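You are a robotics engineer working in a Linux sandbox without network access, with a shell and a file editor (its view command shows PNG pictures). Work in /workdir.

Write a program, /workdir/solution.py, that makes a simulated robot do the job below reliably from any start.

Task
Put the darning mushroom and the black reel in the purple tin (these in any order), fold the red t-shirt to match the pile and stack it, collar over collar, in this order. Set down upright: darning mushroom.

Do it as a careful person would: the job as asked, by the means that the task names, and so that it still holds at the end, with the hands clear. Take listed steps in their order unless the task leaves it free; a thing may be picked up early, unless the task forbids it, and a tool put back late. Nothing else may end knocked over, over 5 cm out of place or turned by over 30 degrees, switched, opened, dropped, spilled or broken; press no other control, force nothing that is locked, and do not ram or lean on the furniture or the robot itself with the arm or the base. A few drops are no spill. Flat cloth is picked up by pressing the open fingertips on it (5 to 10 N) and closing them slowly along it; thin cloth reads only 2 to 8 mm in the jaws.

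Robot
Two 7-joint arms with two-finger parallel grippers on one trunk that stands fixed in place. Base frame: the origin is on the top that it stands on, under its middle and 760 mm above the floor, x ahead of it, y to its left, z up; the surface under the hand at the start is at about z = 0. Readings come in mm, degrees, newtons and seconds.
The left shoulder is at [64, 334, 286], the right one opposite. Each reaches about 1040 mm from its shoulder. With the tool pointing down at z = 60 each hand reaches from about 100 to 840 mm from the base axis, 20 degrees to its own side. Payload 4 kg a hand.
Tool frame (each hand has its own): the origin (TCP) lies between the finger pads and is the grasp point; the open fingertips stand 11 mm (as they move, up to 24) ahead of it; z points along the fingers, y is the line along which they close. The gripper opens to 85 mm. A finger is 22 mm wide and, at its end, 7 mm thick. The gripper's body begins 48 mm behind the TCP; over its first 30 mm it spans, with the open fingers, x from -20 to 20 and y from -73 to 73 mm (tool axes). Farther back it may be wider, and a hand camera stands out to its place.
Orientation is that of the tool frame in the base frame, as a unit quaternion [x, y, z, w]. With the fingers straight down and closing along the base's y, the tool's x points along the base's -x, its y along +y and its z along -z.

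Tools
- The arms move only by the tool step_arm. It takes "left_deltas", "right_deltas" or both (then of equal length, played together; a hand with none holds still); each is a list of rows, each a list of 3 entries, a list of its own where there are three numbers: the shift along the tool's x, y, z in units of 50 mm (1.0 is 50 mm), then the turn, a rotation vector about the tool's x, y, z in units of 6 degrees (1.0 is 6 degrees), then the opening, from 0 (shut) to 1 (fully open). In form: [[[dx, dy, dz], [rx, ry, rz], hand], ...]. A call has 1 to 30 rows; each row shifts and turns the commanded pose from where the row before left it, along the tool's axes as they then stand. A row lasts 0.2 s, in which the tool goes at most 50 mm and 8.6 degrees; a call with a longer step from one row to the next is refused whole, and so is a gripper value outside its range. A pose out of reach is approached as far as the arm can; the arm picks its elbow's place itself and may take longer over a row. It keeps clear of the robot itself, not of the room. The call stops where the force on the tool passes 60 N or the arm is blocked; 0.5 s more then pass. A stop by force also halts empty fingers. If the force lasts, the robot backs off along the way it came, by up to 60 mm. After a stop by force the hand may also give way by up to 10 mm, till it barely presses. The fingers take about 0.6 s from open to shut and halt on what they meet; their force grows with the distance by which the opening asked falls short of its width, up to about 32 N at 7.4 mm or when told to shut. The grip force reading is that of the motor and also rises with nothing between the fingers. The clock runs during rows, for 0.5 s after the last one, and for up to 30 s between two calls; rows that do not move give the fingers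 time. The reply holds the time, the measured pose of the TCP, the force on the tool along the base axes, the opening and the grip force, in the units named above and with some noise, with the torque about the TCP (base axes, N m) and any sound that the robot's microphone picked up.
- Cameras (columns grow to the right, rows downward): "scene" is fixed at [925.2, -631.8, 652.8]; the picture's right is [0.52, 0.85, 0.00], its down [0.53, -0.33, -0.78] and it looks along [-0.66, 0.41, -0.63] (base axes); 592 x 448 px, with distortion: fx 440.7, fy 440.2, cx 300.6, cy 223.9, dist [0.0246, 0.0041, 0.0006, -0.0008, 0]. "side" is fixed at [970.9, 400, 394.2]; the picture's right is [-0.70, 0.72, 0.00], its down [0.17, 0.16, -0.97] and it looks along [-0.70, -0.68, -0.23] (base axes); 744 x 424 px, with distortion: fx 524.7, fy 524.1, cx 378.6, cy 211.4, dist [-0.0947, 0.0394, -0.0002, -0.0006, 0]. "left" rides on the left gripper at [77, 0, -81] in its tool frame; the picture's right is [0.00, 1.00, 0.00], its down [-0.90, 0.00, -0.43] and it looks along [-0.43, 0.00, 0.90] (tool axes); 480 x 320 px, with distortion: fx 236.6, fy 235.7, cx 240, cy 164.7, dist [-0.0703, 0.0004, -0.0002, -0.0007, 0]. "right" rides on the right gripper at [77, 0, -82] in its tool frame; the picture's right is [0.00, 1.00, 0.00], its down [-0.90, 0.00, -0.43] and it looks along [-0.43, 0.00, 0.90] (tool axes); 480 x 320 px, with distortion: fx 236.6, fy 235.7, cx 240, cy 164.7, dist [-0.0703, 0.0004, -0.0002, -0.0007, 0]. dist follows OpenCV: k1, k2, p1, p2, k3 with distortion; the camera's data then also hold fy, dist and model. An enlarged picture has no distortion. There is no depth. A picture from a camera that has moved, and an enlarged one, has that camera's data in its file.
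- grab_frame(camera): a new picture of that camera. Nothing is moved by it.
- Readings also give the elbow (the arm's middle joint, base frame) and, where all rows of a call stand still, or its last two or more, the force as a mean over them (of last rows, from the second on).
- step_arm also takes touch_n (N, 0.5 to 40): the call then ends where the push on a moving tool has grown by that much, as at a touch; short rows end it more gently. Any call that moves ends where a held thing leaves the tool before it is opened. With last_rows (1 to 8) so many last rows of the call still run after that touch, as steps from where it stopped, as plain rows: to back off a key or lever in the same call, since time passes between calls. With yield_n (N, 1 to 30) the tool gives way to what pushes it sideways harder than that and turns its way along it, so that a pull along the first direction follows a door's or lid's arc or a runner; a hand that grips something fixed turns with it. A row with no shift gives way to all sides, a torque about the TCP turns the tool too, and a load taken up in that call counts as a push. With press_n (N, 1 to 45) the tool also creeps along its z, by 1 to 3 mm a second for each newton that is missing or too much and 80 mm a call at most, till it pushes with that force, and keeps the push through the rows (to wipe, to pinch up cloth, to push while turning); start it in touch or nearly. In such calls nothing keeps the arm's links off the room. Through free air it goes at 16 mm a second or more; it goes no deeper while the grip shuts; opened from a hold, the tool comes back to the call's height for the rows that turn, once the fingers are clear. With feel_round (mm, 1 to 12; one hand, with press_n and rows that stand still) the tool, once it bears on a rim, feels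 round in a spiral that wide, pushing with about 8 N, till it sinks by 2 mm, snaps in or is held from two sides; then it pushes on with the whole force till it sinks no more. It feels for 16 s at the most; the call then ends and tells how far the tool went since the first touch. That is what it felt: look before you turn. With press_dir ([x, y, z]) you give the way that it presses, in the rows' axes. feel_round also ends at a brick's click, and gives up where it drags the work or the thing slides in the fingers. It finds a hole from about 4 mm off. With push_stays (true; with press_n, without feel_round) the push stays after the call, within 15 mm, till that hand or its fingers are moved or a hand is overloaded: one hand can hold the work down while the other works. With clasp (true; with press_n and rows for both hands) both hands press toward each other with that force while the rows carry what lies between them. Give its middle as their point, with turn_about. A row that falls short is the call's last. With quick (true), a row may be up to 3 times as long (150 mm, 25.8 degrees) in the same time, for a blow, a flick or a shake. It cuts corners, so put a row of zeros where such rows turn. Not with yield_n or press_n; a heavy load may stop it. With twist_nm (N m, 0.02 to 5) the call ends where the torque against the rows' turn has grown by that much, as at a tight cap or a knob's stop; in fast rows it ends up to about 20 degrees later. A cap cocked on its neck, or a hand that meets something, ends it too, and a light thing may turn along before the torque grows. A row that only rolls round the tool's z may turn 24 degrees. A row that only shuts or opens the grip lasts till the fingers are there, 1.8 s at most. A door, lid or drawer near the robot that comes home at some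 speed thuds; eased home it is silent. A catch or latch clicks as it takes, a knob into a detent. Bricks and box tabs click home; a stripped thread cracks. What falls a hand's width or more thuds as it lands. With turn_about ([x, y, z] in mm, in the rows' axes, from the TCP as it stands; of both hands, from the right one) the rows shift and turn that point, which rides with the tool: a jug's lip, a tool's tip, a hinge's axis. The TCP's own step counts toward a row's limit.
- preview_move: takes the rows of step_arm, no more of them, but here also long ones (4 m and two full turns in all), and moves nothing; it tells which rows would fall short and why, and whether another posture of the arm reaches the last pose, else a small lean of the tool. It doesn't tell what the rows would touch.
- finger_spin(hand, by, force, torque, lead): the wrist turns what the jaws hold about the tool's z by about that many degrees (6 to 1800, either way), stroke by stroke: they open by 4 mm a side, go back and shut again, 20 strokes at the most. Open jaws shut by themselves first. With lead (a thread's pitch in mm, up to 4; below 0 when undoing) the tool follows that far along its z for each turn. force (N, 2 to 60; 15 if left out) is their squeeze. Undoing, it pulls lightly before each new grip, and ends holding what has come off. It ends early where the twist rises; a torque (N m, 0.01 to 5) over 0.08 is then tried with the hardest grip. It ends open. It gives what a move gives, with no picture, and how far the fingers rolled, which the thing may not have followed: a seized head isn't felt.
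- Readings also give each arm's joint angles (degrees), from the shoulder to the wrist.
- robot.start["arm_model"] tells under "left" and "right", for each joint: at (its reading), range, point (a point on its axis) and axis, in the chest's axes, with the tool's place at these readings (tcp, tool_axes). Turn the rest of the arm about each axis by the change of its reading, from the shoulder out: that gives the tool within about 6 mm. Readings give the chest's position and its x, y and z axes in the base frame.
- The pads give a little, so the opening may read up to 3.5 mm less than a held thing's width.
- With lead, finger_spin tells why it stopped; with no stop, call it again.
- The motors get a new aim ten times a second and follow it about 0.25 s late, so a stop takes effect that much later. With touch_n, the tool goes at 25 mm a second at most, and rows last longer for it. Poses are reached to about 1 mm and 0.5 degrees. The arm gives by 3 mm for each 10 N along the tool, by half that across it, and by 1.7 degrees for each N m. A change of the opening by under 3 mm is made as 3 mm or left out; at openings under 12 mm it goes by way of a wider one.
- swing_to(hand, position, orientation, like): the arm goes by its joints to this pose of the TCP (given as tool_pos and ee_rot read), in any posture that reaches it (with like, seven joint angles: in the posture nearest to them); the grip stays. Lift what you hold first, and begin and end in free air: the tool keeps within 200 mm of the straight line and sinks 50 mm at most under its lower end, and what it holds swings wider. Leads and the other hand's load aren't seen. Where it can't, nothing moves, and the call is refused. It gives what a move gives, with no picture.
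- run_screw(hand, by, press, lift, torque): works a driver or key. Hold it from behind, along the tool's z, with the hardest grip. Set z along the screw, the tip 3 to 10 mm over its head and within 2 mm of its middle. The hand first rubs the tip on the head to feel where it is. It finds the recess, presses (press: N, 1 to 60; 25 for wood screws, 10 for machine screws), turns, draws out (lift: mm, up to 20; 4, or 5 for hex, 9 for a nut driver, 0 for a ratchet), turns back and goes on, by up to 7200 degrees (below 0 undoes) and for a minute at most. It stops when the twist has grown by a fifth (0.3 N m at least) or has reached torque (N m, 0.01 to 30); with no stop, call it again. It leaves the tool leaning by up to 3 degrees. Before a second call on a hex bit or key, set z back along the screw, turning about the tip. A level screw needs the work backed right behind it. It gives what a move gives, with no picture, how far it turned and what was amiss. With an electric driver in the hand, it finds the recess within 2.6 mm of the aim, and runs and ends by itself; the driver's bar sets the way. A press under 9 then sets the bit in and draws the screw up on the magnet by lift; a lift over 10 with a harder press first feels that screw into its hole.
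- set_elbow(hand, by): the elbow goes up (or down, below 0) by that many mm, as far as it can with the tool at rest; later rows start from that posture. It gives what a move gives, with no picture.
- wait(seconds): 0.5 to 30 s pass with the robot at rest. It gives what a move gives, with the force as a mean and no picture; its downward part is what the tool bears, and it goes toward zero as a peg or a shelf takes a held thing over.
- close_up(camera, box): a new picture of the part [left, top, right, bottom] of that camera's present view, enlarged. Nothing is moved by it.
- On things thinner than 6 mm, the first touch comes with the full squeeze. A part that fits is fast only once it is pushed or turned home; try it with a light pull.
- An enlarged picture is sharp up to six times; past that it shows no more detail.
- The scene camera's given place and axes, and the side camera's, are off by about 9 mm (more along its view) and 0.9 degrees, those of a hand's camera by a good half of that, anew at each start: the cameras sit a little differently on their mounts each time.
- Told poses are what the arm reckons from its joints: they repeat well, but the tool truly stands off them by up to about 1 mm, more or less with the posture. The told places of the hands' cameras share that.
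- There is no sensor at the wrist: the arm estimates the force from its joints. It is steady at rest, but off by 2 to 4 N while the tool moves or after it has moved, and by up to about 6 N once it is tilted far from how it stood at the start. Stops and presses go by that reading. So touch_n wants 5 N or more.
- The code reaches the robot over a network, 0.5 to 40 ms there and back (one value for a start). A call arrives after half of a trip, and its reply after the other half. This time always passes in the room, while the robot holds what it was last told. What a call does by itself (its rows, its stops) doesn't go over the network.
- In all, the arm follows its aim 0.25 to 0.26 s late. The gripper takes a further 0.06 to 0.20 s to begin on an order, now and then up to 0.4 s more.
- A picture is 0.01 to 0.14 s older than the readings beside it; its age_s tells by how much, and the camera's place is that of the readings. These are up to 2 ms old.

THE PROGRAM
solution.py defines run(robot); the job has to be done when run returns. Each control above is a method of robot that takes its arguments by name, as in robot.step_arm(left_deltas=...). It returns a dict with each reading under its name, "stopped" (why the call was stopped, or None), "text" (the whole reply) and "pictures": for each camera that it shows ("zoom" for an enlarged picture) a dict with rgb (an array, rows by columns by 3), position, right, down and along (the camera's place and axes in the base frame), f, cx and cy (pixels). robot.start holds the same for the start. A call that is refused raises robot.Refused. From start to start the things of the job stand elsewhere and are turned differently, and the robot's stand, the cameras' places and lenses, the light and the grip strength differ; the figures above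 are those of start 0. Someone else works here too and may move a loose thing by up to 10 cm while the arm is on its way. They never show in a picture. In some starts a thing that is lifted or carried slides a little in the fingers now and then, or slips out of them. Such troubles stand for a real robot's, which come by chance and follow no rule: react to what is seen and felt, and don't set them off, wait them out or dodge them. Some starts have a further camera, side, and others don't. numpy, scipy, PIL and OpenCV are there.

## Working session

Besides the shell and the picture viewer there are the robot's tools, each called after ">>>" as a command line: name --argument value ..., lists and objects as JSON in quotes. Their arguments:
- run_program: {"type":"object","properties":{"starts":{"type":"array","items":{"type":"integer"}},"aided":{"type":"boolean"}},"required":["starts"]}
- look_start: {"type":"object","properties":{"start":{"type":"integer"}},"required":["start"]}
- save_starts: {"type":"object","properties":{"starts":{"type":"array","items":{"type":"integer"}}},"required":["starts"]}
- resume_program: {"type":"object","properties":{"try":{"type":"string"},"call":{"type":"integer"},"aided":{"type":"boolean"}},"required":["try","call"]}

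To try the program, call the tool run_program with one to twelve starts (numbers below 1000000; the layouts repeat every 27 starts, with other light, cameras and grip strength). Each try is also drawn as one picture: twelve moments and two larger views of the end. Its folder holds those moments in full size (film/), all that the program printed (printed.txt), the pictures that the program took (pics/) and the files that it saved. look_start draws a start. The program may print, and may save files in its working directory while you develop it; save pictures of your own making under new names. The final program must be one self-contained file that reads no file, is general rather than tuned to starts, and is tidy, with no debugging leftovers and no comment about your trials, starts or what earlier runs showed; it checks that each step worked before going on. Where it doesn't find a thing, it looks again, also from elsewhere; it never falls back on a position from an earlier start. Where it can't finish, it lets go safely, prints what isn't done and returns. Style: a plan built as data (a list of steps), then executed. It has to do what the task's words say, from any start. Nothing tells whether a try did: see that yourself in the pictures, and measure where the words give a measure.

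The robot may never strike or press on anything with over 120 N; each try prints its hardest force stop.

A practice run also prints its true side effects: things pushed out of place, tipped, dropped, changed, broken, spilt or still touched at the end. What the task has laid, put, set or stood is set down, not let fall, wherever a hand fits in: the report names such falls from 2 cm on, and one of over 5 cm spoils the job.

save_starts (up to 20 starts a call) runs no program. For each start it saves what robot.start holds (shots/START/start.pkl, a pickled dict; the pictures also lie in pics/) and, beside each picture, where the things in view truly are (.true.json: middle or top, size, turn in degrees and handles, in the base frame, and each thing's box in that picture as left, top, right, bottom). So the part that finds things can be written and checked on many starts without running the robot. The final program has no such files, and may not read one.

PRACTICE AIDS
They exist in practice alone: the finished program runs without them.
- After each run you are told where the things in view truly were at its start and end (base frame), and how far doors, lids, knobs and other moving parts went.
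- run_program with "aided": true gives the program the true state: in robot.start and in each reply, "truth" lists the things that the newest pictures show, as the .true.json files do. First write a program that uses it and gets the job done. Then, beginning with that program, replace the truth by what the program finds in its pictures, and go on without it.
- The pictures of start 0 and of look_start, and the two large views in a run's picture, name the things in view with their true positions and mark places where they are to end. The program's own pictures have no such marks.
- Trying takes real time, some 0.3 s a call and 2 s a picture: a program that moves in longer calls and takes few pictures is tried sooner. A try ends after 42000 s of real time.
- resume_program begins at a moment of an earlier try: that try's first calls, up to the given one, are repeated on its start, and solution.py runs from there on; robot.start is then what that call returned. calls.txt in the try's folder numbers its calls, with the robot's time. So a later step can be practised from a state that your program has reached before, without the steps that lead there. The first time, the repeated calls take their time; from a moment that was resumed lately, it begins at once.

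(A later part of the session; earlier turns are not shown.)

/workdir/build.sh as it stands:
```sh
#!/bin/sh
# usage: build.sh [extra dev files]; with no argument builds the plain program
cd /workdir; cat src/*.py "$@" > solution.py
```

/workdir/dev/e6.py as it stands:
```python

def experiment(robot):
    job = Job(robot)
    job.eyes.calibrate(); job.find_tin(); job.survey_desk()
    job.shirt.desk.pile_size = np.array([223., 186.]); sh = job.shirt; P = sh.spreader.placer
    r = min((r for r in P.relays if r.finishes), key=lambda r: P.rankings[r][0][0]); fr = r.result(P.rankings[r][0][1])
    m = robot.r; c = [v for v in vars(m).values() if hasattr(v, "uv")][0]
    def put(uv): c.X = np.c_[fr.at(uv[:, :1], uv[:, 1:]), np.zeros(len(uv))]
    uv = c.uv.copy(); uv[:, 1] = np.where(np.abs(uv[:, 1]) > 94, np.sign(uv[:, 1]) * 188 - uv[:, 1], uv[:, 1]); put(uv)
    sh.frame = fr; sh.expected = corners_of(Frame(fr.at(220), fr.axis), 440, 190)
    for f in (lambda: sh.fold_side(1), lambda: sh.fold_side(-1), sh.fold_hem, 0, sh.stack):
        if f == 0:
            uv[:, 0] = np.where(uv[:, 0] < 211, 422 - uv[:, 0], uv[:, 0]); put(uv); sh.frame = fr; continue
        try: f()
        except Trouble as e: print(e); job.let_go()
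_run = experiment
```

```bash
cd /workdir; grep -h -E "^DESK|^PLACER" runs/015_start{11,1,0}/log.txt; sed -i 's/^def experiment(robot):/PILE_RIM = -10.0\ndef experiment(robot):/' dev/e6.py; ./build.sh dev/hooks.py dev/e6.py; (timeout 500 python3 dev/mock.py 1 > /tmp/m1 2>&1 & timeout 500 python3 dev/mock.py 0 > /tmp/m0 2>&1; wait); for f in /tmp/m1 /tmp/m0; do tail -n 5 $f; done; grep -v "^  \." mock/m_start0/log.txt | cut -c1-200 | tail -n 32; grep -v "^  \." mock/m_start1/log.txt | cut -c1-200 | tail -n 12
```

```text
DESK [413, 78] 5 [215, 177] true [410.0, 73.0, 40.0] 93.0 places 748
PLACER cpu 25.1 least 13.6
DESK [406, 284] 2 [214, 177] true [404.0, 280.0, 40.0] 91.0 places 972
PLACER cpu 38.3 least 12.2
DESK [446, -12] 45 [218, 180] true [441.0, -11.0, 40.0] 136.0 places 956
PLACER cpu 29.6 least 9.5
the cloth does not come into the fingers
sim 79 calls 47 wall 69 {'short': 0, 'near': np.float64(142.77661786749147)}
the cloth does not come into the fingers
sim 74 calls 45 wall 61 {'short': 0, 'near': np.float64(142.32275981426653)}
DESK [442, -13] 46 [225, 183] true None None places 1287
PLACER cpu 47.8 least 14.3
STEP fold_side 1
LOOK p011_look_right.pkl t=12.0 wall=56 spread 0.50 truth [[406, -489, 0], [444, -535, 0], [643, -251, 0], [720, -343, 0], [749, -240, 0]] 0 0
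STEP fold_side -1
LOOK p012_look_right.pkl t=14.2 wall=56 spread 0.50 truth [[406, -489, 0], [444, -535, 0], [643, -251, 0], [720, -343, 0], [749, -240, 0]] 0 0
STEP fold_hem
LOOK p013_look_right.pkl t=16.4 wall=56 spread 0.50 truth [[406, -489, 0], [444, -535, 0], [643, -251, 0], [720, -343, 0], [749, -240, 0]] 0 0
FOLDED 430 [[2, -90], [435, 90]] pile [[-375, -463], [67, -248]] area 748 ridges 0.12
   -> [425, -512] 40 [[2, -90], [435, 90]] fill 0.96
CHOSE cost 2.1 span 0 left [401, -444] in 40 -> [682, -207, 30] right [489, -548] in 40 -> [770, -312, 25] stroke 40 cpu 0.2
  PREVIEW 12 every row is in reach
PINCH {'left': (3, 2.2), 'right': (3, 2.2)}
CORR p014_pinch_left.pkl [-3, -1]
CORR p015_pinch_right.pkl [-1, -3]
LOOK p016_look_right.pkl t=40.2 wall=58 spread 0.25 truth [[668, -215, 0], [748, -330, 0], [643, -251, 0], [720, -343, 0], [749, -240, 0]] 0 0
FOLDED 223 [[199, -89], [434, 89]] pile [[-177, -463], [66, -274]] area 378 ridges 0.11
   -> [425, -512] 40 [[199, -89], [434, 88]] fill 0.91
STEP stack
NECK p019_pile_zright.pkl 0.0 true face 
NECK p019_pile_zright.pkl 0.037 true face 
LOOK p020_look_right.pkl t=51.2 wall=60 spread 0.25 truth [[729, -218, 0], [768, -264, 0], [643, -251, 0], [720, -343, 0], [749, -240, 0]] 0 0
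FOLDED 225 [[215, -89], [436, 89]] pile [[-166, -465], [66, -273]] area 372 ridges 0.12
   -> [425, -513] 40 [[215, -89], [436, 89]] fill 0.95
CHOSE cost 9.7 span 0 left [685, -205] in -140 -> [343, -15, 72] right [772, -309] in -125 -> [441, -109, 76] stroke -134 cpu 0.5
  PREVIEW 22 every row is in reach
PINCH {'left': (8, 5.0)}
CORR p021_pinch_left.pkl [2, 4]
  trouble in pinch the cloth does not come into the fingers
  trouble in perform the cloth does not come into the fingers
## the cloth does not come into the fingers
END t 74.0 wall 61
LOOK p019_look_right.pkl t=55.4 wall=68 spread 0.25 truth [[520, -186, 0], [500, -242, 0], [449, -128, 0], [408, -241, 0], [511, -214, 0]] 0 0
FOLDED 226 [[215, -89], [436, 89]] pile [[-123, -573], [129, -342]] area 372 ridges 0.12
   -> [113, -72] -20 [[215, -89], [436, 89]] fill 0.95
CHOSE cost 2.3 span 0 left [510, -141] in 160 -> [331, 346, 76] right [464, -269] in 160 -> [333, 210, 71] stroke -179 cpu 0.3
  PREVIEW 19 every row is in reach
PINCH {'left': (8, 5.0), 'right': (8, 5.0)}
CORR p020_pinch_left.pkl [4, 3]
CORR p021_pinch_right.pkl [2, -2]
  trouble in pinch the cloth does not come into the fingers
  trouble in perform the cloth does not come into the fingers
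## the cloth does not come into the fingers
END t 78.6 wall 69
```

```bash
cd /workdir; sed -i 's/^PILE_RIM = -10.0/PILE_RIM = -10.0\n_g = Arms.gap\nArms.gap = lambda s, h: 7.0 if 0.5 < _g(s, h) < 5 else _g(s, h)/' dev/e6.py; ./build.sh dev/hooks.py dev/e6.py; (timeout 500 python3 dev/mock.py 0 > /tmp/m0 2>&1; wait) & sleep 3; ./build.sh dev/hooks.py;  timeout 400 python3 dev/mock.py 2 > /tmp/m1 2>&1; wait; for f in /tmp/m1 /tmp/m0; do tail -n 5 $f; done; grep -v "^  \." mock/m_start0/log.txt | cut -c1-200 | tail -n 22; grep -v "^  \." mock/m_start2/log.txt | cut -c1-160 | head -n 40
```

```text
spread the shirt face down: the shirt does not come to lie flat
spread the shirt face down: the shirt does not come to lie flat
spread the shirt face down: the shirt does not come to lie flat
not done: spread the shirt face down; fold in the shirt's left side; fold in the shirt's right side; fold up the shirt's hem; stack the shirt on the pile
sim 1690 calls 827 wall 247 {'short': 0, 'near': np.float64(113.7562931402848)}
the folded shirt is not of the pile's size
sim 86 calls 45 wall 61 {'short': 0, 'near': np.float64(130.9329671952058)}
PINCH {'left': (3, 2.2), 'right': (3, 2.2)}
CORR p014_pinch_left.pkl [-3, -1]
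CORR p015_pinch_right.pkl [-1, -3]
LOOK p016_look_right.pkl t=40.2 wall=57 spread 0.25 truth [[668, -215, 0], [748, -330, 0], [643, -251, 0], [720, -343, 0], [749, -240, 0]] 0 0
FOLDED 223 [[199, -89], [434, 89]] pile [[-177, -463], [66, -274]] area 378 ridges 0.11
   -> [425, -512] 40 [[199, -89], [434, 88]] fill 0.91
STEP stack
NECK p019_pile_zright.pkl 0.0 true face 
NECK p019_pile_zright.pkl 0.037 true face 
LOOK p020_look_right.pkl t=51.2 wall=58 spread 0.25 truth [[729, -218, 0], [768, -264, 0], [643, -251, 0], [720, -343, 0], [749, -240, 0]] 0 0
FOLDED 225 [[215, -89], [436, 89]] pile [[-166, -465], [66, -273]] area 372 ridges 0.12
   -> [425, -513] 40 [[215, -89], [436, 89]] fill 0.95
CHOSE cost 9.7 span 0 left [685, -205] in -140 -> [343, -15, 72] right [772, -309] in -125 -> [441, -109, 76] stroke -134 cpu 0.5
  PREVIEW 22 every row is in reach
PINCH {'left': (8, 5.0)}
CORR p021_pinch_left.pkl [2, 4]
PINCH {'right': (8, 5.0)}
CORR p022_pinch_right.pkl [4, -1]
LOOK p023_look_left.pkl t=85.5 wall=61 spread 0.19 truth [[360, 4, 51], [475, -68, 51], [570, 24, 51], [480, 115, 0], [419, -23, 51]] 0 0
FOLDED 225 [[214, -90], [395, 95]] pile [[-68, -95], [113, 90]] area 288 ridges 0.11
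## the folded shirt is not of the pile's size
END t 86.2 wall 61
CAL {'left': [0, 0, 0], 'right': [0, 0, 0]}
TIN p005_things_right.pkl [185, 243] -90 true None None
FIND p006_things_zright.pkl darning mushroom True [157, 374] 0.94 true [np.float64(157.0), np.float64(375.0), np.float64(9.0)] 0
FIND p007_things_zright.pkl black reel True [223, 410] 0.92 true [np.float64(223.0), np.float64(410.0), np.float64(9.0)] 0
FIND p008_approach_right.pkl darning mushroom True [156, 374] 0.93 true [np.float64(157.0), np.float64(375.0), np.float64(9.0)] 0
TIN p009_stow_right.pkl [185, 243] -90 true None None
FIND p010_stow_right.pkl darning mushroom True [185, 212] 0.77 true [np.float64(186.0), np.float64(213.0), np.float64(11.0)] 0
TIN p011_things_right.pkl [185, 243] -90 true None None
FIND p012_things_zright.pkl black reel True [223, 410] 0.93 true [np.float64(223.0), np.float64(410.0), np.float64(9.0)] 0
FIND p013_things_zright.pkl darning mushroom True [186, 214] 0.92 true [np.float64(186.0), np.float64(213.0), np.float64(11.0)] 0
FIND p014_approach_right.pkl black reel True [223, 410] 0.9 true [np.float64(223.0), np.float64(410.0), np.float64(9.0)] 0
TIN p015_stow_right.pkl [185, 245] -90 true None None
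FIND p016_stow_right.pkl black reel True [186, 277] 0.89 true [np.float64(186.0), np.float64(276.0), np.float64(11.0)] 0
NECK p020_pile_zright.pkl 0.0 true face 
NECK p020_pile_zright.pkl 0.039 true face 
DESK [405, 261] 1 [243, 201] true None None places 733
PLACER cpu 55.3 least 14.1
LOOK p023_look_right.pkl t=50.2 wall=67 spread 0.15 truth [[347, -94, 0], [342, -121, 0], [305, -147, 0], [240, -180, 0], [472, -82, 0]] 0 0
LIE None
CHOSE None cpu 0.0
TRY drags
CHOSE cost 2.7 span 0 right [459, -74] in -112 -> [495, -378, 17] stroke -60 cpu 0.1
  PREVIEW 25 every row is in reach
PINCH {'right': (3, 0.5)}
CORR p024_pinch_right.pkl [0, 1]
LOOK p025_look_right.pkl t=76.5 wall=69 spread 0.16 truth [[308, 18, 0], [292, 30, 0], [409, -174, 0], [317, -98, 0], [470, -317, 0]] 0 0
LIE None
CHOSE cost 1.7 span 470 left [279, 8] in -40 -> [519, 73, 12] right [487, -357] in 149 -> [519, -397, 16] stroke 0 cpu 0.7
  PREVIEW 20 every row is in reach
PINCH {'left': (3, 0.5), 'right': (3, 0.5)}
CORR p026_pinch_left.pkl [-2, 1]
CORR p027_pinch_right.pkl [1, 0]
STRETCH 470 -> 427
LOOK p028_look_right.pkl t=106.2 wall=72 spread 0.54 truth [[500, 68, 0], [495, 49, 0], [353, -284, 0], [231, -288, 0], [453, -373, 0]] 0 0
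LIE (4, [590, -54], -137, 9.4, [])
NECK p029_face_zright.pkl 0.0 true face -1
TRY relayings
CHOSE None cpu 0.0
CHOSE cost 4.5 span 470 left [499, 46] in -159 -> [519, 73, 12] right [231, -288] in 59 -> [519, -397, 13] stroke 0 cpu 1.3
  PREVIEW 20 every row is in reach
```

```bash
cd /workdir; ./build.sh dev/hooks.py; rm -rf /tmp/src_016; cp -r src /tmp/src_016; df -h /workdir | tail -1
```

```text
/dev/vda        252G  6.4G   75G   8% /
```

>>> run_program --starts '[1,10,21,22,23,9,13,14,17,18,19,11]' --aided true

```text
start 1: the program ran to its end; ended at 893 s after 558 calls; force stops 0; side effects: child tee is still touched; picture: runs/016_start1/film.png
truly, at the start (base frame, mm): darning mushroom middle [157.0, 375.0, 41.0], turned 90.0 degrees; purple tin top [185.0, 245.0, 13.0], turned 90.0 degrees; black reel middle [223.0, 410.0, 29.0], turned 90.0 degrees; red t-shirt middle [333.0, -121.0, 32.0], its own corners (two of the hem, then the upper outer ends) [[254.0, -125.0, 1.0], [326.0, -116.0, 1.0], [382.0, -219.0, 1.0], [278.0, -44.0, 1.0]], the middle of its top edge [417.0, -143.0, 5.0], 20% lying open; folded yellow t-shirt middle [404.0, 280.0, 40.0], turned 91.0 degrees; folded teal t-shirt middle [405.0, 288.0, 19.0], turned 89.0 degrees; white pile board middle [405.0, 285.0, 5.0], turned 90.0 degrees; wrist strap middle [224.0, 630.0, 2.0]; small work board middle [185.0, 300.0, 5.0], turned 90.0 degrees; charging cable plug middle [175.0, 648.0, 3.0], turned 126.0 degrees; purple tin middle [185.0, 245.0, 27.0], turned 90.0 degrees
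truly, at the end (base frame, mm): darning mushroom middle [187.0, 211.0, 45.0], turned 90.0 degrees; purple tin top [185.0, 245.0, 13.0], turned 90.0 degrees; black reel middle [184.0, 274.0, 33.0], turned 105.0 degrees; red t-shirt middle [344.0, -163.0, 6.0], its own corners (two of the hem, then the upper outer ends) [[222.0, -386.0, 2.0], [123.0, -195.0, 10.0], [438.0, -96.0, 30.0], [548.0, -279.0, 11.0]], the middle of its top edge [495.0, -25.0, 3.0], 74% lying open; blue door tag middle [-71.0, -294.0, 4.0], turned to -0.0 degrees (shut -35.0, open 35.0); door key middle [-87.0, -281.0, 7.0], turned to 0.0 degrees (shut -35.0, open 35.0); bead loop middle [-108.0, -254.0, 5.0], turned to 0.0 degrees (shut -35.0, open 35.0); black door tag middle [-97.0, -311.0, 2.0], turned to -0.0 degrees (shut -35.0, open 35.0); bunch of keys middle [-117.0, -294.0, 4.0], turned 90.0 degrees; crumpled tissue middle [-118.0, -71.0, 8.0], its own corners [[-110.0, -95.0, 0.0], [-100.0, -59.0, 0.0], [-125.0, -51.0, 0.0], [-141.0, -87.0, 0.0]], 56% lying open; water bottle middle [-159.0, -155.0, 94.0], turned 102.0 degrees; key fob middle [-159.0, -304.0, 7.0], turned to -0.0 degrees (shut -35.0, open 35.0); bottle cap middle [-159.0, -155.0, 185.0], turned 102.0 degrees; folded yellow t-shirt middle [404.0, 280.0, 40.0], turned 91.0 degrees; plastic tub middle [-250.0, -230.0, 58.0], turned 94.0 degrees; white pile board middle [405.0, 285.0, 5.0], turned 90.0 degrees
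truly, parts that move: blue door tag turns from -35 (shut) to 35 (open) degrees: -0 at the start, -0 to -0 on the way, -0 at the end; black door tag turns from -35 (shut) to 35 (open) degrees: -0 at the start, -0 to -0 on the way, -0 at the end; door key turns from -35 (shut) to 35 (open) degrees: 0 at the start, 0 to 0 on the way, 0 at the end; bead loop turns from -35 (shut) to 35 (open) degrees: 0 at the start, 0 to 0 on the way, 0 at the end; key fob turns from -35 (shut) to 35 (open) degrees: -0 at the start, -0 to -0 on the way, -0 at the end; remote plus key slides from 0 (shut) to 2 (open) mm: -0 at the start, -0 to -0 on the way, -0 at the end; cellar key turns from -35 (shut) to 35 (open) degrees: 0 at the start, 0 to 0 on the way, 0 at the end; remote minus key slides from 0 (shut) to 2 (open) mm: -0 at the start, -0 to -0 on the way, -0 at the end
^^^^^^^^^^^^^^^^^^^^^^^^^^^^^^^^^^^^^^^^^^^^^^^^^^^^^^^
                     for share, up, gap in steps))
                     ^^^^^^^^^^^^^^^^^^^^^^^^^^^^^
  File "solution.py", line 459, in move
    self.reply = self.robot.step_arm(**self.deltas(part), **options)
                 ~~~~~~~~~~~~~~~~~~~^^^^^^^^^^^^^^^^^^^^^^^^^^^^^^^^
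  File "solution.py", line 2023, in step_arm
    if time.time() - DEV["t0"] > DEV.get("limit", 14000): raise RuntimeError("dev time limit")
                                                          ^^^^^^^^^^^^^^^^^^^^^^^^^^^^^^^^^^^^
RuntimeError: dev time limit

start 10: the program ran to its end; ended at 916 s after 576 calls; force stops 0; side effects: child tee is still touched; picture: runs/016_start10/film.png
truly, at the start (base frame, mm): darning mushroom middle [157.0, 375.0, 41.0], turned 90.0 degrees; purple tin top [185.0, 245.0, 13.0], turned 90.0 degrees; black reel middle [223.0, 410.0, 29.0], turned 90.0 degrees; red t-shirt middle [327.0, -139.0, 32.0], its own corners (two of the hem, then the upper outer ends) [[406.0, -134.0, 1.0], [334.0, -143.0, 1.0], [278.0, -41.0, 1.0], [382.0, -216.0, 1.0]], the middle of its top edge [243.0, -117.0, 5.0], 20% lying open; folded yellow t-shirt middle [404.0, 280.0, 40.0], turned 91.0 degrees; folded teal t-shirt middle [405.0, 289.0, 19.0], turned 89.0 degrees; white pile board middle [405.0, 285.0, 5.0], turned 90.0 degrees; wrist strap middle [224.0, 630.0, 2.0]; purple tin middle [185.0, 245.0, 27.0], turned 90.0 degrees; small work board middle [185.0, 300.0, 5.0], turned 90.0 degrees; charging cable plug middle [175.0, 648.0, 3.0], turned 126.0 degrees
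truly, at the end (base frame, mm): darning mushroom middle [187.0, 211.0, 45.0], turned 90.0 degrees; purple tin top [185.0, 245.0, 13.0], turned 90.0 degrees; black reel middle [187.0, 277.0, 33.0], turned 91.0 degrees; red t-shirt middle [321.0, -149.0, 6.0], its own corners (two of the hem, then the upper outer ends) [[496.0, 45.0, 13.0], [561.0, -264.0, 3.0], [227.0, -398.0, 13.0], [152.0, 60.0, 6.0]], the middle of its top edge [294.0, -155.0, 2.0], 78% lying open; purple tin middle [185.0, 245.0, 27.0], turned 90.0 degrees; blue shorts middle [431.0, -541.0, 31.0], its own corners (two of the hem, then the upper outer ends) [[480.0, -557.0, 1.0], [438.0, -441.0, 1.0], [397.0, -490.0, 1.0], [400.0, -534.0, 1.0]], the middle of its top edge [338.0, -571.0, 5.0], 26% lying open; small work board middle [185.0, 300.0, 5.0], turned 90.0 degrees; crumpled tissue middle [-118.0, -71.0, 8.0], its own corners [[-110.0, -95.0, 0.0], [-100.0, -59.0, 0.0], [-125.0, -51.0, 0.0], [-141.0, -87.0, 0.0]], 56% lying open; folded yellow t-shirt middle [404.0, 280.0, 40.0], turned 91.0 degrees; blue door tag middle [-71.0, -294.0, 4.0], turned to -0.0 degrees (shut -35.0, open 35.0); white pile board middle [405.0, 285.0, 5.0], turned 90.0 degrees; folded teal t-shirt middle [405.0, 289.0, 19.0], turned 89.0 degrees; door key middle [-87.0, -281.0, 7.0], turned to 0.0 degrees (shut -35.0, open 35.0); black door tag middle [-97.0, -311.0, 2.0], turned to -0.0 degrees (shut -35.0, open 35.0); bead loop middle [-108.0, -254.0, 5.0], turned to 0.0 degrees (shut -35.0, open 35.0); bunch of keys middle [-117.0, -294.0, 4.0], turned 90.0 degrees
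truly, parts that move: blue door tag turns from -35 (shut) to 35 (open) degrees: -0 at the start, -0 to -0 on the way, -0 at the end; door key turns from -35 (shut) to 35 (open) degrees: 0 at the start, 0 to 0 on the way, 0 at the end; bead loop turns from -35 (shut) to 35 (open) degrees: 0 at the start, 0 to 0 on the way, 0 at the end; black door tag turns from -35 (shut) to 35 (open) degrees: -0 at the start, -0 to -0 on the way, -0 at the end; key fob turns from -35 (shut) to 35 (open) degrees: -0 at the start, -0 to -0 on the way, -0 at the end; cellar key turns from -35 (shut) to 35 (open) degrees: 0 at the start, 0 to 0 on the way, 0 at the end
spread the shirt face down: a hand did not reach its pose
^^^^^^^^^^^^^^^^^^^^^^^^^^^^^^^^^^^^^^^^^^^^^^^^^^^^^^^
                     for share, up, gap in steps))
                     ^^^^^^^^^^^^^^^^^^^^^^^^^^^^^
  File "solution.py", line 459, in move
    self.reply = self.robot.step_arm(**self.deltas(part), **options)
                 ~~~~~~~~~~~~~~~~~~~^^^^^^^^^^^^^^^^^^^^^^^^^^^^^^^^
  File "solution.py", line 2023, in step_arm
    if time.time() - DEV["t0"] > DEV.get("limit", 14000): raise RuntimeError("dev time limit")
                                                          ^^^^^^^^^^^^^^^^^^^^^^^^^^^^^^^^^^^^
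RuntimeError: dev time limit

start 21: the program ran to its end; ended at 977 s after 641 calls; force stops 0; side effects: none; picture: runs/016_start21/film.png
truly, at the start (base frame, mm): darning mushroom middle [157.0, 375.0, 41.0], turned 90.0 degrees; purple tin top [185.0, 245.0, 13.0], turned 90.0 degrees; black reel middle [223.0, 410.0, 29.0], turned 90.0 degrees; red t-shirt middle [333.0, -121.0, 32.0], its own corners (two of the hem, then the upper outer ends) [[254.0, -125.0, 1.0], [326.0, -116.0, 1.0], [382.0, -219.0, 1.0], [278.0, -44.0, 1.0]], the middle of its top edge [417.0, -143.0, 5.0], 20% lying open; sewing thread middle [252.0, 480.0, 0.0]; folded yellow t-shirt middle [404.0, 280.0, 41.0], turned 91.0 degrees; folded teal t-shirt middle [405.0, 288.0, 19.0], turned 89.0 degrees; wrist strap middle [224.0, 630.0, 2.0]; white pile board middle [405.0, 285.0, 5.0], turned 90.0 degrees; charging cable plug middle [175.0, 648.0, 3.0], turned 126.0 degrees; purple tin middle [185.0, 245.0, 27.0], turned 90.0 degrees; small work board middle [185.0, 300.0, 5.0], turned 90.0 degrees; power bank middle [139.0, 715.0, 12.0], turned 80.0 degrees
truly, at the end (base frame, mm): darning mushroom middle [188.0, 214.0, 45.0], turned 92.0 degrees; purple tin top [185.0, 245.0, 13.0], turned 90.0 degrees; black reel middle [186.0, 275.0, 33.0], turned 91.0 degrees; red t-shirt middle [314.0, -156.0, 6.0], its own corners (two of the hem, then the upper outer ends) [[541.0, -274.0, 10.0], [495.0, 41.0, 4.0], [142.0, 50.0, 13.0], [238.0, -410.0, 10.0]], the middle of its top edge [229.0, -173.0, 2.0], 83% lying open; purple tin middle [185.0, 245.0, 27.0], turned 90.0 degrees; small work board middle [185.0, 300.0, 5.0], turned 90.0 degrees;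 crumpled tissue middle [-118.0, -71.0, 8.0], its own corners [[-110.0, -95.0, 0.0], [-100.0, -59.0, 0.0], [-125.0, -51.0, 0.0], [-141.0, -87.0, 0.0]], 56% lying open; blue door tag middle [-71.0, -294.0, 4.0], turned to -0.0 degrees (shut -35.0, open 35.0); door key middle [-87.0, -281.0, 7.0], turned to 0.0 degrees (shut -35.0, open 35.0); black door tag middle [-97.0, -311.0, 2.0], turned to -0.0 degrees (shut -35.0, open 35.0); water bottle middle [-159.0, -155.0, 94.0], turned 102.0 degrees; bottle cap middle [-159.0, -155.0, 185.0], turned 102.0 degrees; folded yellow t-shirt middle [404.0, 280.0, 41.0], turned 91.0 degrees; bunch of keys middle [-117.0, -294.0, 4.0], turned 90.0 degrees; bead loop middle [-108.0, -254.0, 5.0], turned to 0.0 degrees (shut -35.0, open 35.0); white pile board middle [405.0, 285.0, 5.0], turned 90.0 degrees
truly, parts that move: door key turns from -35 (shut) to 35 (open) degrees: 0 at the start, 0 to 0 on the way, 0 at the end; bead loop turns from -35 (shut) to 35 (open) degrees: 0 at the start, 0 to 0 on the way, 0 at the end; blue door tag turns from -35 (shut) to 35 (open) degrees: -0 at the start, -0 to -0 on the way, -0 at the end; black door tag turns from -35 (shut) to 35 (open) degrees: -0 at the start, -0 to -0 on the way, -0 at the end; key fob turns from -35 (shut) to 35 (open) degrees: -0 at the start, -0 to -0 on the way, -0 at the end; remote plus key slides from 0 (shut) to 2 (open) mm: -0 at the start, -0 to -0 on the way, -0 at the end; remote minus key slides from 0 (shut) to 2 (open) mm: -0 at the start, -0 to -0 on the way, -0 at the end; cellar key turns from -35 (shut) to 35 (open) degrees: 0 at the start, 0 to 0 on the way, 0 at the end
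fold up the shirt's hem: the folded shirt is not of the pile's size
el({hand: pose}, sight=sight)
    ~~~~~~~~~~~~~~~~^^^^^^^^^^^^^^^^^^^^^^^^^^^
  File "solution.py", line 391, in travel
    self.move(low)
    ~~~~~~~~~^^^^^
  File "solution.py", line 459, in move
    self.reply = self.robot.step_arm(**self.deltas(part), **options)
                 ~~~~~~~~~~~~~~~~~~~^^^^^^^^^^^^^^^^^^^^^^^^^^^^^^^^
  File "solution.py", line 2023, in step_arm
    if time.time() - DEV["t0"] > DEV.get("limit", 14000): raise RuntimeError("dev time limit")
                                                          ^^^^^^^^^^^^^^^^^^^^^^^^^^^^^^^^^^^^
RuntimeError: dev time limit

start 22: the program ran to its end; ended at 837 s after 546 calls; force stops 0; side effects: child tee is still touched; picture: runs/016_start22/film.png
truly, at the start (base frame, mm): darning mushroom middle [157.0, 375.0, 41.0], turned 90.0 degrees; purple tin top [185.0, 245.0, 13.0], turned 90.0 degrees; black reel middle [223.0, 410.0, 29.0], turned 90.0 degrees; red t-shirt middle [330.0, -117.0, 35.0], its own corners (two of the hem, then the upper outer ends) [[337.0, -73.0, 1.0], [357.0, -123.0, 2.0], [340.0, -232.0, 1.0], [272.0, -77.0, 1.0]], the middle of its top edge [330.0, -146.0, 57.0], 18% lying open; folded yellow t-shirt middle [404.0, 280.0, 40.0], turned 91.0 degrees; folded teal t-shirt middle [405.0, 289.0, 19.0], turned 89.0 degrees; white pile board middle [405.0, 285.0, 5.0], turned 90.0 degrees; purple tin middle [185.0, 245.0, 27.0], turned 90.0 degrees; small work board middle [185.0, 300.0, 5.0], turned 90.0 degrees; wrist strap middle [224.0, 630.0, 2.0]
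truly, at the end (base frame, mm): darning mushroom middle [189.0, 210.0, 45.0], turned 94.0 degrees; purple tin top [185.0, 245.0, 13.0], turned 90.0 degrees; black reel middle [183.0, 276.0, 33.0], turned 90.0 degrees; red t-shirt middle [294.0, -420.0, 17.0], its own corners (two of the hem, then the upper outer ends) [[237.0, -439.0, 5.0], [242.0, -524.0, 1.0], [280.0, -464.0, 27.0], [250.0, -356.0, 32.0]], the middle of its top edge [263.0, -509.0, 1.0], 25% lying open; blue shorts middle [431.0, -541.0, 31.0], its own corners (two of the hem, then the upper outer ends) [[480.0, -557.0, 1.0], [437.0, -441.0, 1.0], [397.0, -490.0, 1.0], [400.0, -534.0, 1.0]], the middle of its top edge [338.0, -571.0, 5.0], 26% lying open; folded yellow t-shirt middle [404.0, 280.0, 40.0], turned 91.0 degrees; folded teal t-shirt middle [405.0, 289.0, 19.0], turned 89.0 degrees; white pile board middle [405.0, 285.0, 5.0], turned 90.0 degrees; purple tin middle [185.0, 245.0, 27.0], turned 90.0 degrees; small work board middle [185.0, 300.0, 5.0], turned 90.0 degrees; blue door tag middle [-71.0, -294.0, 4.0], turned to -0.0 degrees (shut -35.0, open 35.0)
truly, parts that move: blue door tag turns from -35 (shut) to 35 (open) degrees: -0 at the start, -0 to -0 on the way, -0 at the end; door key turns from -35 (shut) to 35 (open) degrees: 0 at the start, 0 to 0 on the way, 0 at the end; black door tag turns from -35 (shut) to 35 (open) degrees: -0 at the start, -0 to -0 on the way, -0 at the end; bead loop turns from -35 (shut) to 35 (open) degrees: 0 at the start, 0 to 0 on the way, 0 at the end; key fob turns from -35 (shut) to 35 (open) degrees: -0 at the start, -0 to -0 on the way, -0 at the end; cellar key turns from -35 (shut) to 35 (open) degrees: 0 at the start, 0 to 0 on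 the way, 0 at the end
stack the shirt on the pile: the cloth does not come into the fingers
stack the shirt on the pile: the cloth does not come into the fingers
stack the shirt on the pile: the cloth does not come into the fingers
stack the shirt on the pile: the folded shirt is not of the pile's size
^^^^^^^^^^^^^^^^^^^^^^^^^^^^^^^^^^^^^^^^^^^^^^^^^^^^^
                for share in np.linspace(0, 1, 7)))
                ^^^^^^^^^^^^^^^^^^^^^^^^^^^^^^^^^^^
  File "solution.py", line 459, in move
    self.reply = self.robot.step_arm(**self.deltas(part), **options)
                 ~~~~~~~~~~~~~~~~~~~^^^^^^^^^^^^^^^^^^^^^^^^^^^^^^^^
  File "solution.py", line 2023, in step_arm
    if time.time() - DEV["t0"] > DEV.get("limit", 14000): raise RuntimeError("dev time limit")
                                                          ^^^^^^^^^^^^^^^^^^^^^^^^^^^^^^^^^^^^
RuntimeError: dev time limit

start 23: the program ran to its end; ended at 691 s after 488 calls; force stops 0; side effects: none; picture: runs/016_start23/film.png
truly, at the start (base frame, mm): darning mushroom middle [157.0, 375.0, 41.0], turned 90.0 degrees; purple tin top [185.0, 245.0, 13.0], turned 90.0 degrees; black reel middle [223.0, 410.0, 29.0], turned 90.0 degrees; red t-shirt middle [330.0, -117.0, 35.0], its own corners (two of the hem, then the upper outer ends) [[337.0, -73.0, 1.0], [357.0, -123.0, 2.0], [339.0, -233.0, 1.0], [272.0, -77.0, 1.0]], the middle of its top edge [329.0, -146.0, 57.0], 18% lying open; folded yellow t-shirt middle [404.0, 280.0, 40.0], turned 91.0 degrees; wrist strap middle [224.0, 630.0, 2.0]; folded teal t-shirt middle [405.0, 288.0, 19.0], turned 89.0 degrees; white pile board middle [405.0, 285.0, 5.0], turned 90.0 degrees; charging cable plug middle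 [175.0, 648.0, 3.0], turned 126.0 degrees; purple tin middle [185.0, 245.0, 27.0], turned 90.0 degrees; power bank middle [139.0, 715.0, 12.0], turned 79.0 degrees; small work board middle [185.0, 300.0, 5.0], turned 90.0 degrees
truly, at the end (base frame, mm): darning mushroom middle [190.0, 213.0, 45.0], turned 91.0 degrees; purple tin top [185.0, 245.0, 13.0], turned 90.0 degrees; black reel middle [186.0, 276.0, 33.0], turned 91.0 degrees; red t-shirt middle [385.0, -122.0, 14.0], its own corners (two of the hem, then the upper outer ends) [[404.0, -221.0, 9.0], [465.0, -167.0, 11.0], [440.0, -131.0, 5.0], [361.0, -154.0, 20.0]], the middle of its top edge [465.0, -201.0, 2.0], 27% lying open; blue shorts middle [431.0, -541.0, 31.0], its own corners (two of the hem, then the upper outer ends) [[480.0, -557.0, 1.0], [438.0, -442.0, 1.0], [397.0, -490.0, 1.0], [400.0, -535.0, 1.0]], the middle of its top edge [338.0, -571.0, 5.0], 26% lying open; folded yellow t-shirt middle [404.0, 280.0, 40.0], turned 91.0 degrees; folded teal t-shirt middle [405.0, 288.0, 19.0], turned 89.0 degrees; white pile board middle [405.0, 285.0, 5.0], turned 90.0 degrees
truly, parts that move: door key turns from -35 (shut) to 35 (open) degrees: 0 at the start, 0 to 0 on the way, 0 at the end; bead loop turns from -35 (shut) to 35 (open) degrees: 0 at the start, 0 to 0 on the way, 0 at the end; blue door tag turns from -35 (shut) to 35 (open) degrees: -0 at the start, -0 to -0 on the way, -0 at the end; black door tag turns from -35 (shut) to 35 (open) degrees: -0 at the start, -0 to -0 on the way, -0 at the end; key fob turns from -35 (shut) to 35 (open) degrees: -0 at the start, -0 to -0 on the way, -0 at the end; cellar key turns from -35 (shut) to 35 (open) degrees: 0 at the start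, 0 to 0 on the way, 0 at the end
stack the shirt on the pile: the cloth does not come into the fingers
stack the shirt on the pile: the cloth does not come into the fingers
stack the shirt on the pile: the cloth does not come into the fingers
stack the shirt on the pile: the cloth does not come into the fingers
stack the shirt on the pile: the cloth does not come into the fingers
not done: stack the shirt on the pile

start 9: the program ran to its end; ended at 920 s after 542 calls; force stops 0; side effects: none; picture: runs/016_start9/film.png
truly, at the start (base frame, mm): darning mushroom middle [199.0, -119.0, 41.0], turned 135.0 degrees; purple tin top [311.0, -191.0, 13.0], turned 135.0 degrees; black reel middle [221.0, -47.0, 29.0], turned 135.0 degrees; red t-shirt middle [688.0, -363.0, 35.0], its own corners (two of the hem, then the upper outer ends) [[714.0, -398.0, 1.0], [665.0, -377.0, 2.0], [600.0, -288.0, 1.0], [757.0, -350.0, 1.0]], the middle of its top edge [668.0, -341.0, 56.0], 18% lying open; bottle cap middle [351.0, -717.0, 185.0], turned 147.0 degrees; folded yellow t-shirt middle [436.0, 5.0, 40.0], turned 136.0 degrees; water bottle middle [351.0, -717.0, 94.0], turned 147.0 degrees; folded teal t-shirt middle [431.0, 11.0, 19.0], turned 134.0 degrees; crumpled tissue middle [320.0, -629.0, 8.0], its own corners [[343.0, -640.0, 0.0], [324.0, -607.0, 0.0], [301.0, -620.0, 0.0], [315.0, -656.0, 0.0]], 56% lying open; white pile board middle [433.0, 9.0, 5.0], turned 135.0 degrees; butterfly ornament middle [111.0, -741.0, 295.0], turned 135.0 degrees; tub lid middle [339.0, -834.0, 115.0], turned 139.0 degrees; bead loop middle [456.0, -751.0, 5.0], turned to 0.0 degrees (shut -35.0, open 35.0); purple tin middle [311.0, -191.0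, 27.0], turned 135.0 degrees; door key middle [491.0, -755.0, 7.0], turned to 0.0 degrees (shut -35.0, open 35.0); blue door tag middle [511.0, -753.0, 4.0], turned to -0.0 degrees (shut -35.0, open 35.0)
truly, at the end (base frame, mm): darning mushroom middle [332.0, -214.0, 45.0], turned 135.0 degrees; purple tin top [311.0, -191.0, 13.0], turned 135.0 degrees; black reel middle [287.0, -168.0, 33.0], turned 134.0 degrees; red t-shirt middle [704.0, -418.0, 6.0], its own corners (two of the hem, then the upper outer ends) [[529.0, -623.0, 7.0], [462.0, -309.0, 9.0], [776.0, -166.0, 7.0], [879.0, -616.0, 5.0]], the middle of its top edge [780.0, -382.0, 2.0], 82% lying open; folded yellow t-shirt middle [436.0, 5.0, 40.0], turned 136.0 degrees; folded teal t-shirt middle [431.0, 11.0, 19.0], turned 134.0 degrees; white pile board middle [433.0, 9.0, 5.0], turned 135.0 degrees
truly, parts that move: bead loop turns from -35 (shut) to 35 (open) degrees: 0 at the start, -1.7 to 0 on the way, -1.7 at the end; door key turns from -35 (shut) to 35 (open) degrees: 0 at the start, -1.6 to 0 on the way, -1.6 at the end; blue door tag turns from -35 (shut) to 35 (open) degrees: -0 at the start, -0 to 35 on the way, 35 at the end; cellar key turns from -35 (shut) to 35 (open) degrees: 0 at the start, -1.6 to 0 on the way, -1.6 at the end; black door tag turns from -35 (shut) to 35 (open) degrees: -0 at the start, -1.7 to -0 on the way, -1.7 at the end; key fob turns from -35 (shut) to 35 (open) degrees: -0 at the start, -1.4 to -0 on the way, -1.4 at the end; remote plus key slides from 0 (shut) to 2 (open) mm: -0 at the start, -0 to -0 on the way, -0 at the end; remote minus key slides from 0 (shut) to 2 (open) mm: -0 at the start, -0 to -0 on the way, -0 at the end
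({hand: pose}, sight=sight)
    ~~~~~~~~~~~~~~~~^^^^^^^^^^^^^^^^^^^^^^^^^^^
  File "solution.py", line 398, in travel
    self.move(goal)
    ~~~~~~~~~^^^^^^
  File "solution.py", line 459, in move
    self.reply = self.robot.step_arm(**self.deltas(part), **options)
                 ~~~~~~~~~~~~~~~~~~~^^^^^^^^^^^^^^^^^^^^^^^^^^^^^^^^
  File "solution.py", line 2023, in step_arm
    if time.time() - DEV["t0"] > DEV.get("limit", 14000): raise RuntimeError("dev time limit")
                                                          ^^^^^^^^^^^^^^^^^^^^^^^^^^^^^^^^^^^^
RuntimeError: dev time limit

start 13: the program ran to its end; ended at 474 s after 346 calls; force stops 0; side effects: none; picture: runs/016_start13/film.png
truly, at the start (base frame, mm): darning mushroom middle [199.0, -119.0, 41.0], turned 135.0 degrees; purple tin top [311.0, -191.0, 13.0], turned 135.0 degrees; black reel middle [221.0, -47.0, 29.0], turned 135.0 degrees; red t-shirt middle [688.0, -363.0, 35.0], its own corners (two of the hem, then the upper outer ends) [[714.0, -398.0, 1.0], [665.0, -377.0, 2.0], [600.0, -288.0, 1.0], [757.0, -350.0, 1.0]], the middle of its top edge [668.0, -341.0, 56.0], 18% lying open; bottle cap middle [351.0, -717.0, 185.0], turned 147.0 degrees; water bottle middle [351.0, -717.0, 94.0], turned 147.0 degrees; butterfly ornament middle [112.0, -741.0, 295.0], turned 135.0 degrees; folded yellow t-shirt middle [442.0, -2.0, 40.0], turned 136.0 degrees; crumpled tissue middle [320.0, -629.0, 8.0], its own corners [[343.0, -640.0, 0.0], [324.0, -607.0, 0.0], [301.0, -620.0, 0.0], [315.0, -656.0, 0.0]], 56% lying open; tub lid middle [339.0, -834.0, 115.0], turned 139.0 degrees; folded teal t-shirt middle [437.0, 5.0, 19.0], turned 134.0 degrees; white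 pile board middle [440.0, 3.0, 5.0], turned 135.0 degrees; aerial cable end middle [-10.0, -599.0, 363.0]; tissue pack middle [210.0, -715.0, 26.0]; bead loop middle [456.0, -751.0, 5.0], turned to 0.0 degrees (shut -35.0, open 35.0); purple tin middle [311.0, -191.0, 27.0], turned 135.0 degrees
truly, at the end (base frame, mm): darning mushroom middle [332.0, -215.0, 45.0], turned 135.0 degrees; purple tin top [311.0, -191.0, 13.0], turned 135.0 degrees; black reel middle [287.0, -168.0, 33.0], turned 117.0 degrees; red t-shirt middle [458.0, 20.0, 66.0], its own corners (two of the hem, then the upper outer ends) [[405.0, -107.0, 68.0], [361.0, -31.0, 72.0], [487.0, 55.0, 70.0], [488.0, 34.0, 56.0]], the middle of its top edge [399.0, -41.0, 56.0], 28% lying open; folded yellow t-shirt middle [455.0, 13.0, 40.0], turned 137.0 degrees; folded teal t-shirt middle [439.0, 7.0, 19.0], turned 134.0 degrees; white pile board middle [440.0, 3.0, 5.0], turned 135.0 degrees; small work board middle [272.0, -152.0, 5.0], turned 135.0 degrees; purple tin middle [311.0, -191.0, 27.0], turned 135.0 degrees
truly, parts that move: bead loop turns from -35 (shut) to 35 (open) degrees: 0 at the start, 0 to 0 on the way, 0 at the end; door key turns from -35 (shut) to 35 (open) degrees: 0 at the start, 0 to 0 on the way, 0 at the end; blue door tag turns from -35 (shut) to 35 (open) degrees: -0 at the start, -0 to -0 on the way, -0 at the end; cellar key turns from -35 (shut) to 35 (open) degrees: 0 at the start, 0 to 0 on the way, 0 at the end; black door tag turns from -35 (shut) to 35 (open) degrees: -0 at the start, -0 to -0 on the way, -0 at the end; key fob turns from -35 (shut) to 35 (open) degrees: -0 at the start, -0 to -0 on the way, -0 at the end; remote plus key slides from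 0 (shut) to 2 (open) mm: -0 at the start, -0 to -0 on the way, -0 at the end
stand the black reel in the tin: the black reel is not where it was seen
stack the shirt on the pile: the cloth does not come into the fingers
all steps are done

start 14: the program ran to its end; ended at 847 s after 556 calls; force stops 0; side effects: none; picture: runs/016_start14/film.png
truly, at the start (base frame, mm): darning mushroom middle [199.0, -119.0, 41.0], turned 135.0 degrees; purple tin top [311.0, -191.0, 13.0], turned 135.0 degrees; black reel middle [221.0, -47.0, 29.0], turned 135.0 degrees; red t-shirt middle [688.0, -363.0, 35.0], its own corners (two of the hem, then the upper outer ends) [[714.0, -398.0, 1.0], [665.0, -377.0, 2.0], [600.0, -288.0, 1.0], [757.0, -350.0, 1.0]], the middle of its top edge [668.0, -341.0, 56.0], 18% lying open; folded yellow t-shirt middle [441.0, -11.0, 41.0], turned 136.0 degrees; folded teal t-shirt middle [436.0, -5.0, 19.0], turned 134.0 degrees; bottle cap middle [351.0, -717.0, 185.0], turned 147.0 degrees; white pile board middle [438.0, -7.0, 5.0], turned 135.0 degrees; water bottle middle [351.0, -717.0, 94.0], turned 147.0 degrees; crumpled tissue middle [320.0, -629.0, 8.0], its own corners [[343.0, -640.0, 0.0], [324.0, -607.0, 0.0], [301.0, -620.0, 0.0], [315.0, -656.0, 0.0]], 56% lying open; purple tin middle [311.0, -191.0, 27.0], turned 135.0 degrees; small work board middle [272.0, -152.0, 5.0], turned 135.0 degrees; bead loop middle [456.0, -751.0, 5.0], turned to 0.0 degrees (shut -35.0, open 35.0); butterfly ornament middle [112.0, -741.0, 295.0], turned 135.0 degrees; door key middle [491.0, -755.0, 7.0], turned to 0.0 degrees (shut -35.0, open 35.0)
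truly, at the end (base frame, mm): darning mushroom middle [335.0, -216.0, 45.0], turned 135.0 degrees; purple tin top [311.0, -191.0, 13.0], turned 135.0 degrees; black reel middle [285.0, -169.0, 33.0], turned 134.0 degrees; red t-shirt middle [580.0, -393.0, 4.0], its own corners (two of the hem, then the upper outer ends) [[505.0, -651.0, 12.0], [305.0, -419.0, 2.0], [524.0, -137.0, 6.0], [822.0, -502.0, 6.0]], the middle of its top edge [734.0, -263.0, 2.0], 98% lying open; bottle cap middle [351.0, -717.0, 185.0], turned 147.0 degrees; water bottle middle [351.0, -717.0, 94.0], turned 147.0 degrees; door key middle [491.0, -755.0, 7.0], turned to 0.0 degrees (shut -35.0, open 35.0); blue door tag middle [511.0, -753.0, 4.0], turned to -0.0 degrees (shut -35.0, open 35.0); bead loop middle [456.0, -751.0, 5.0], turned to 0.0 degrees (shut -35.0, open 35.0); black door tag middle [505.0, -784.0, 2.0], turned to -0.0 degrees (shut -35.0, open 35.0); bunch of keys middle [479.0, -786.0, 4.0], turned 135.0 degrees; crumpled tissue middle [320.0, -629.0, 8.0], its own corners [[343.0, -640.0, 0.0], [324.0, -607.0, 0.0], [301.0, -620.0, 0.0], [315.0, -656.0, 0.0]], 56% lying open; tub lid middle [339.0, -834.0, 115.0], turned 139.0 degrees; key fob middle [456.0, -822.0, 7.0], turned to -0.0 degrees (shut -35.0, open 35.0); purple tin middle [311.0, -191.0, 27.0], turned 135.0 degrees; plastic tub middle [339.0, -834.0, 58.0], turned 139.0 degrees
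truly, parts that move: bead loop turns from -35 (shut) to 35 (open) degrees: 0 at the start, 0 to 0 on the way, 0 at the end; door key turns from -35 (shut) to 35 (open) degrees: 0 at the start, 0 to 0 on the way, 0 at the end; blue door tag turns from -35 (shut) to 35 (open) degrees: -0 at the start, -0 to -0 on the way, -0 at the end; black door tag turns from -35 (shut) to 35 (open) degrees: -0 at the start, -0 to -0 on the way, -0 at the end; key fob turns from -35 (shut) to 35 (open) degrees: -0 at the start, -0 to -0 on the way, -0 at the end; cellar key turns from -35 (shut) to 35 (open) degrees: 0 at the start, 0 to 0 on the way, 0 at the end; remote minus key slides from 0 (shut) to 2 (open) mm: -0 at the start, -0 to -0 on the way, -0 at the end; remote plus key slides from 0 (shut) to 2 (open) mm: -0 at the start, -0 to -0 on the way, -0 at the end
stack the shirt on the pile: the cloth does not come into the fingers
stack the shirt on the pile: the folded shirt is not of the pile's size
    self.arms.travel(way[0], way[1:])
    ~~~~~~~~~~~~~~~~^^^^^^^^^^^^^^^^^
  File "solution.py", line 398, in travel
    self.move(goal)
    ~~~~~~~~~^^^^^^
  File "solution.py", line 459, in move
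    self.reply = self.robot.step_arm(**self.deltas(part), **options)
                 ~~~~~~~~~~~~~~~~~~~^^^^^^^^^^^^^^^^^^^^^^^^^^^^^^^^
  File "solution.py", line 2023, in step_arm
    if time.time() - DEV["t0"] > DEV.get("limit", 14000): raise RuntimeError("dev time limit")
                                                          ^^^^^^^^^^^^^^^^^^^^^^^^^^^^^^^^^^^^
RuntimeError: dev time limit

start 17: the program ran to its end; ended at 942 s after 607 calls; force stops 0; side effects: child tee is still touched; picture: runs/016_start17/film.png
truly, at the start (base frame, mm): darning mushroom middle [199.0, -119.0, 41.0], turned 135.0 degrees; purple tin top [311.0, -191.0, 13.0], turned 135.0 degrees; black reel middle [221.0, -47.0, 29.0], turned 135.0 degrees; red t-shirt middle [669.0, -344.0, 35.0], its own corners (two of the hem, then the upper outer ends) [[644.0, -309.0, 1.0], [693.0, -330.0, 2.0], [758.0, -419.0, 1.0], [601.0, -357.0, 1.0]], the middle of its top edge [690.0, -365.0, 57.0], 18% lying open; folded yellow t-shirt middle [441.0, -11.0, 40.0], turned 136.0 degrees; bottle cap middle [351.0, -717.0, 185.0], turned 147.0 degrees; folded teal t-shirt middle [436.0, -5.0, 19.0], turned 134.0 degrees; white pile board middle [438.0, -7.0, 5.0], turned 135.0 degrees; water bottle middle [351.0, -717.0, 94.0], turned 147.0 degrees; crumpled tissue middle [320.0, -629.0, 8.0], its own corners [[343.0, -640.0, 0.0], [324.0, -607.0, 0.0], [301.0, -620.0, 0.0], [315.0, -656.0, 0.0]], 56% lying open; purple tin middle [311.0, -191.0, 27.0], turned 135.0 degrees; small work board middle [272.0, -152.0, 5.0], turned 135.0 degrees; tub lid middle [339.0, -834.0, 115.0], turned 139.0 degrees; bead loop middle [456.0, -751.0, 5.0], turned to 0.0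 degrees (shut -35.0, open 35.0); door key middle [491.0, -755.0, 7.0], turned to 0.0 degrees (shut -35.0, open 35.0); blue door tag middle [511.0, -753.0, 4.0], turned to -0.0 degrees (shut -35.0, open 35.0)
truly, at the end (base frame, mm): darning mushroom middle [332.0, -214.0, 45.0], turned 135.0 degrees; purple tin top [311.0, -191.0, 13.0], turned 135.0 degrees; black reel middle [286.0, -167.0, 33.0], turned 135.0 degrees; red t-shirt middle [861.0, -154.0, 286.0], its own corners (two of the hem, then the upper outer ends) [[718.0, -30.0, 473.0], [664.0, -25.0, 187.0], [895.0, -183.0, 30.0], [975.0, -259.0, 485.0]], the middle of its top edge [987.0, -274.0, 240.0], 14% lying open
truly, parts that move: bead loop turns from -35 (shut) to 35 (open) degrees: 0 at the start, 0 to 0 on the way, 0 at the end; door key turns from -35 (shut) to 35 (open) degrees: 0 at the start, 0 to 0 on the way, 0 at the end; blue door tag turns from -35 (shut) to 35 (open) degrees: -0 at the start, -0 to -0 on the way, -0 at the end; cellar key turns from -35 (shut) to 35 (open) degrees: 0 at the start, 0 to 0 on the way, 0 at the end; black door tag turns from -35 (shut) to 35 (open) degrees: -0 at the start, -0 to -0 on the way, -0 at the end; key fob turns from -35 (shut) to 35 (open) degrees: -0 at the start, -0 to -0 on the way, -0 at the end
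fold up the shirt's hem: the folded shirt is not of the pile's size
fold in the shirt's right side: a side of the shirt does not stay folded in
py", line 430, in carry
    self.move(*self.planner.ease(self.pose, waypoints), step=step)
    ~~~~~~~~~^^^^^^^^^^^^^^^^^^^^^^^^^^^^^^^^^^^^^^^^^^^^^^^^^^^^^
  File "solution.py", line 459, in move
    self.reply = self.robot.step_arm(**self.deltas(part), **options)
                 ~~~~~~~~~~~~~~~~~~~^^^^^^^^^^^^^^^^^^^^^^^^^^^^^^^^
  File "solution.py", line 2023, in step_arm
    if time.time() - DEV["t0"] > DEV.get("limit", 14000): raise RuntimeError("dev time limit")
                                                          ^^^^^^^^^^^^^^^^^^^^^^^^^^^^^^^^^^^^
RuntimeError: dev time limit

start 18: the program ran to its end; ended at 886 s after 559 calls; force stops 0; side effects: child tee is still touched; picture: runs/016_start18/film.png
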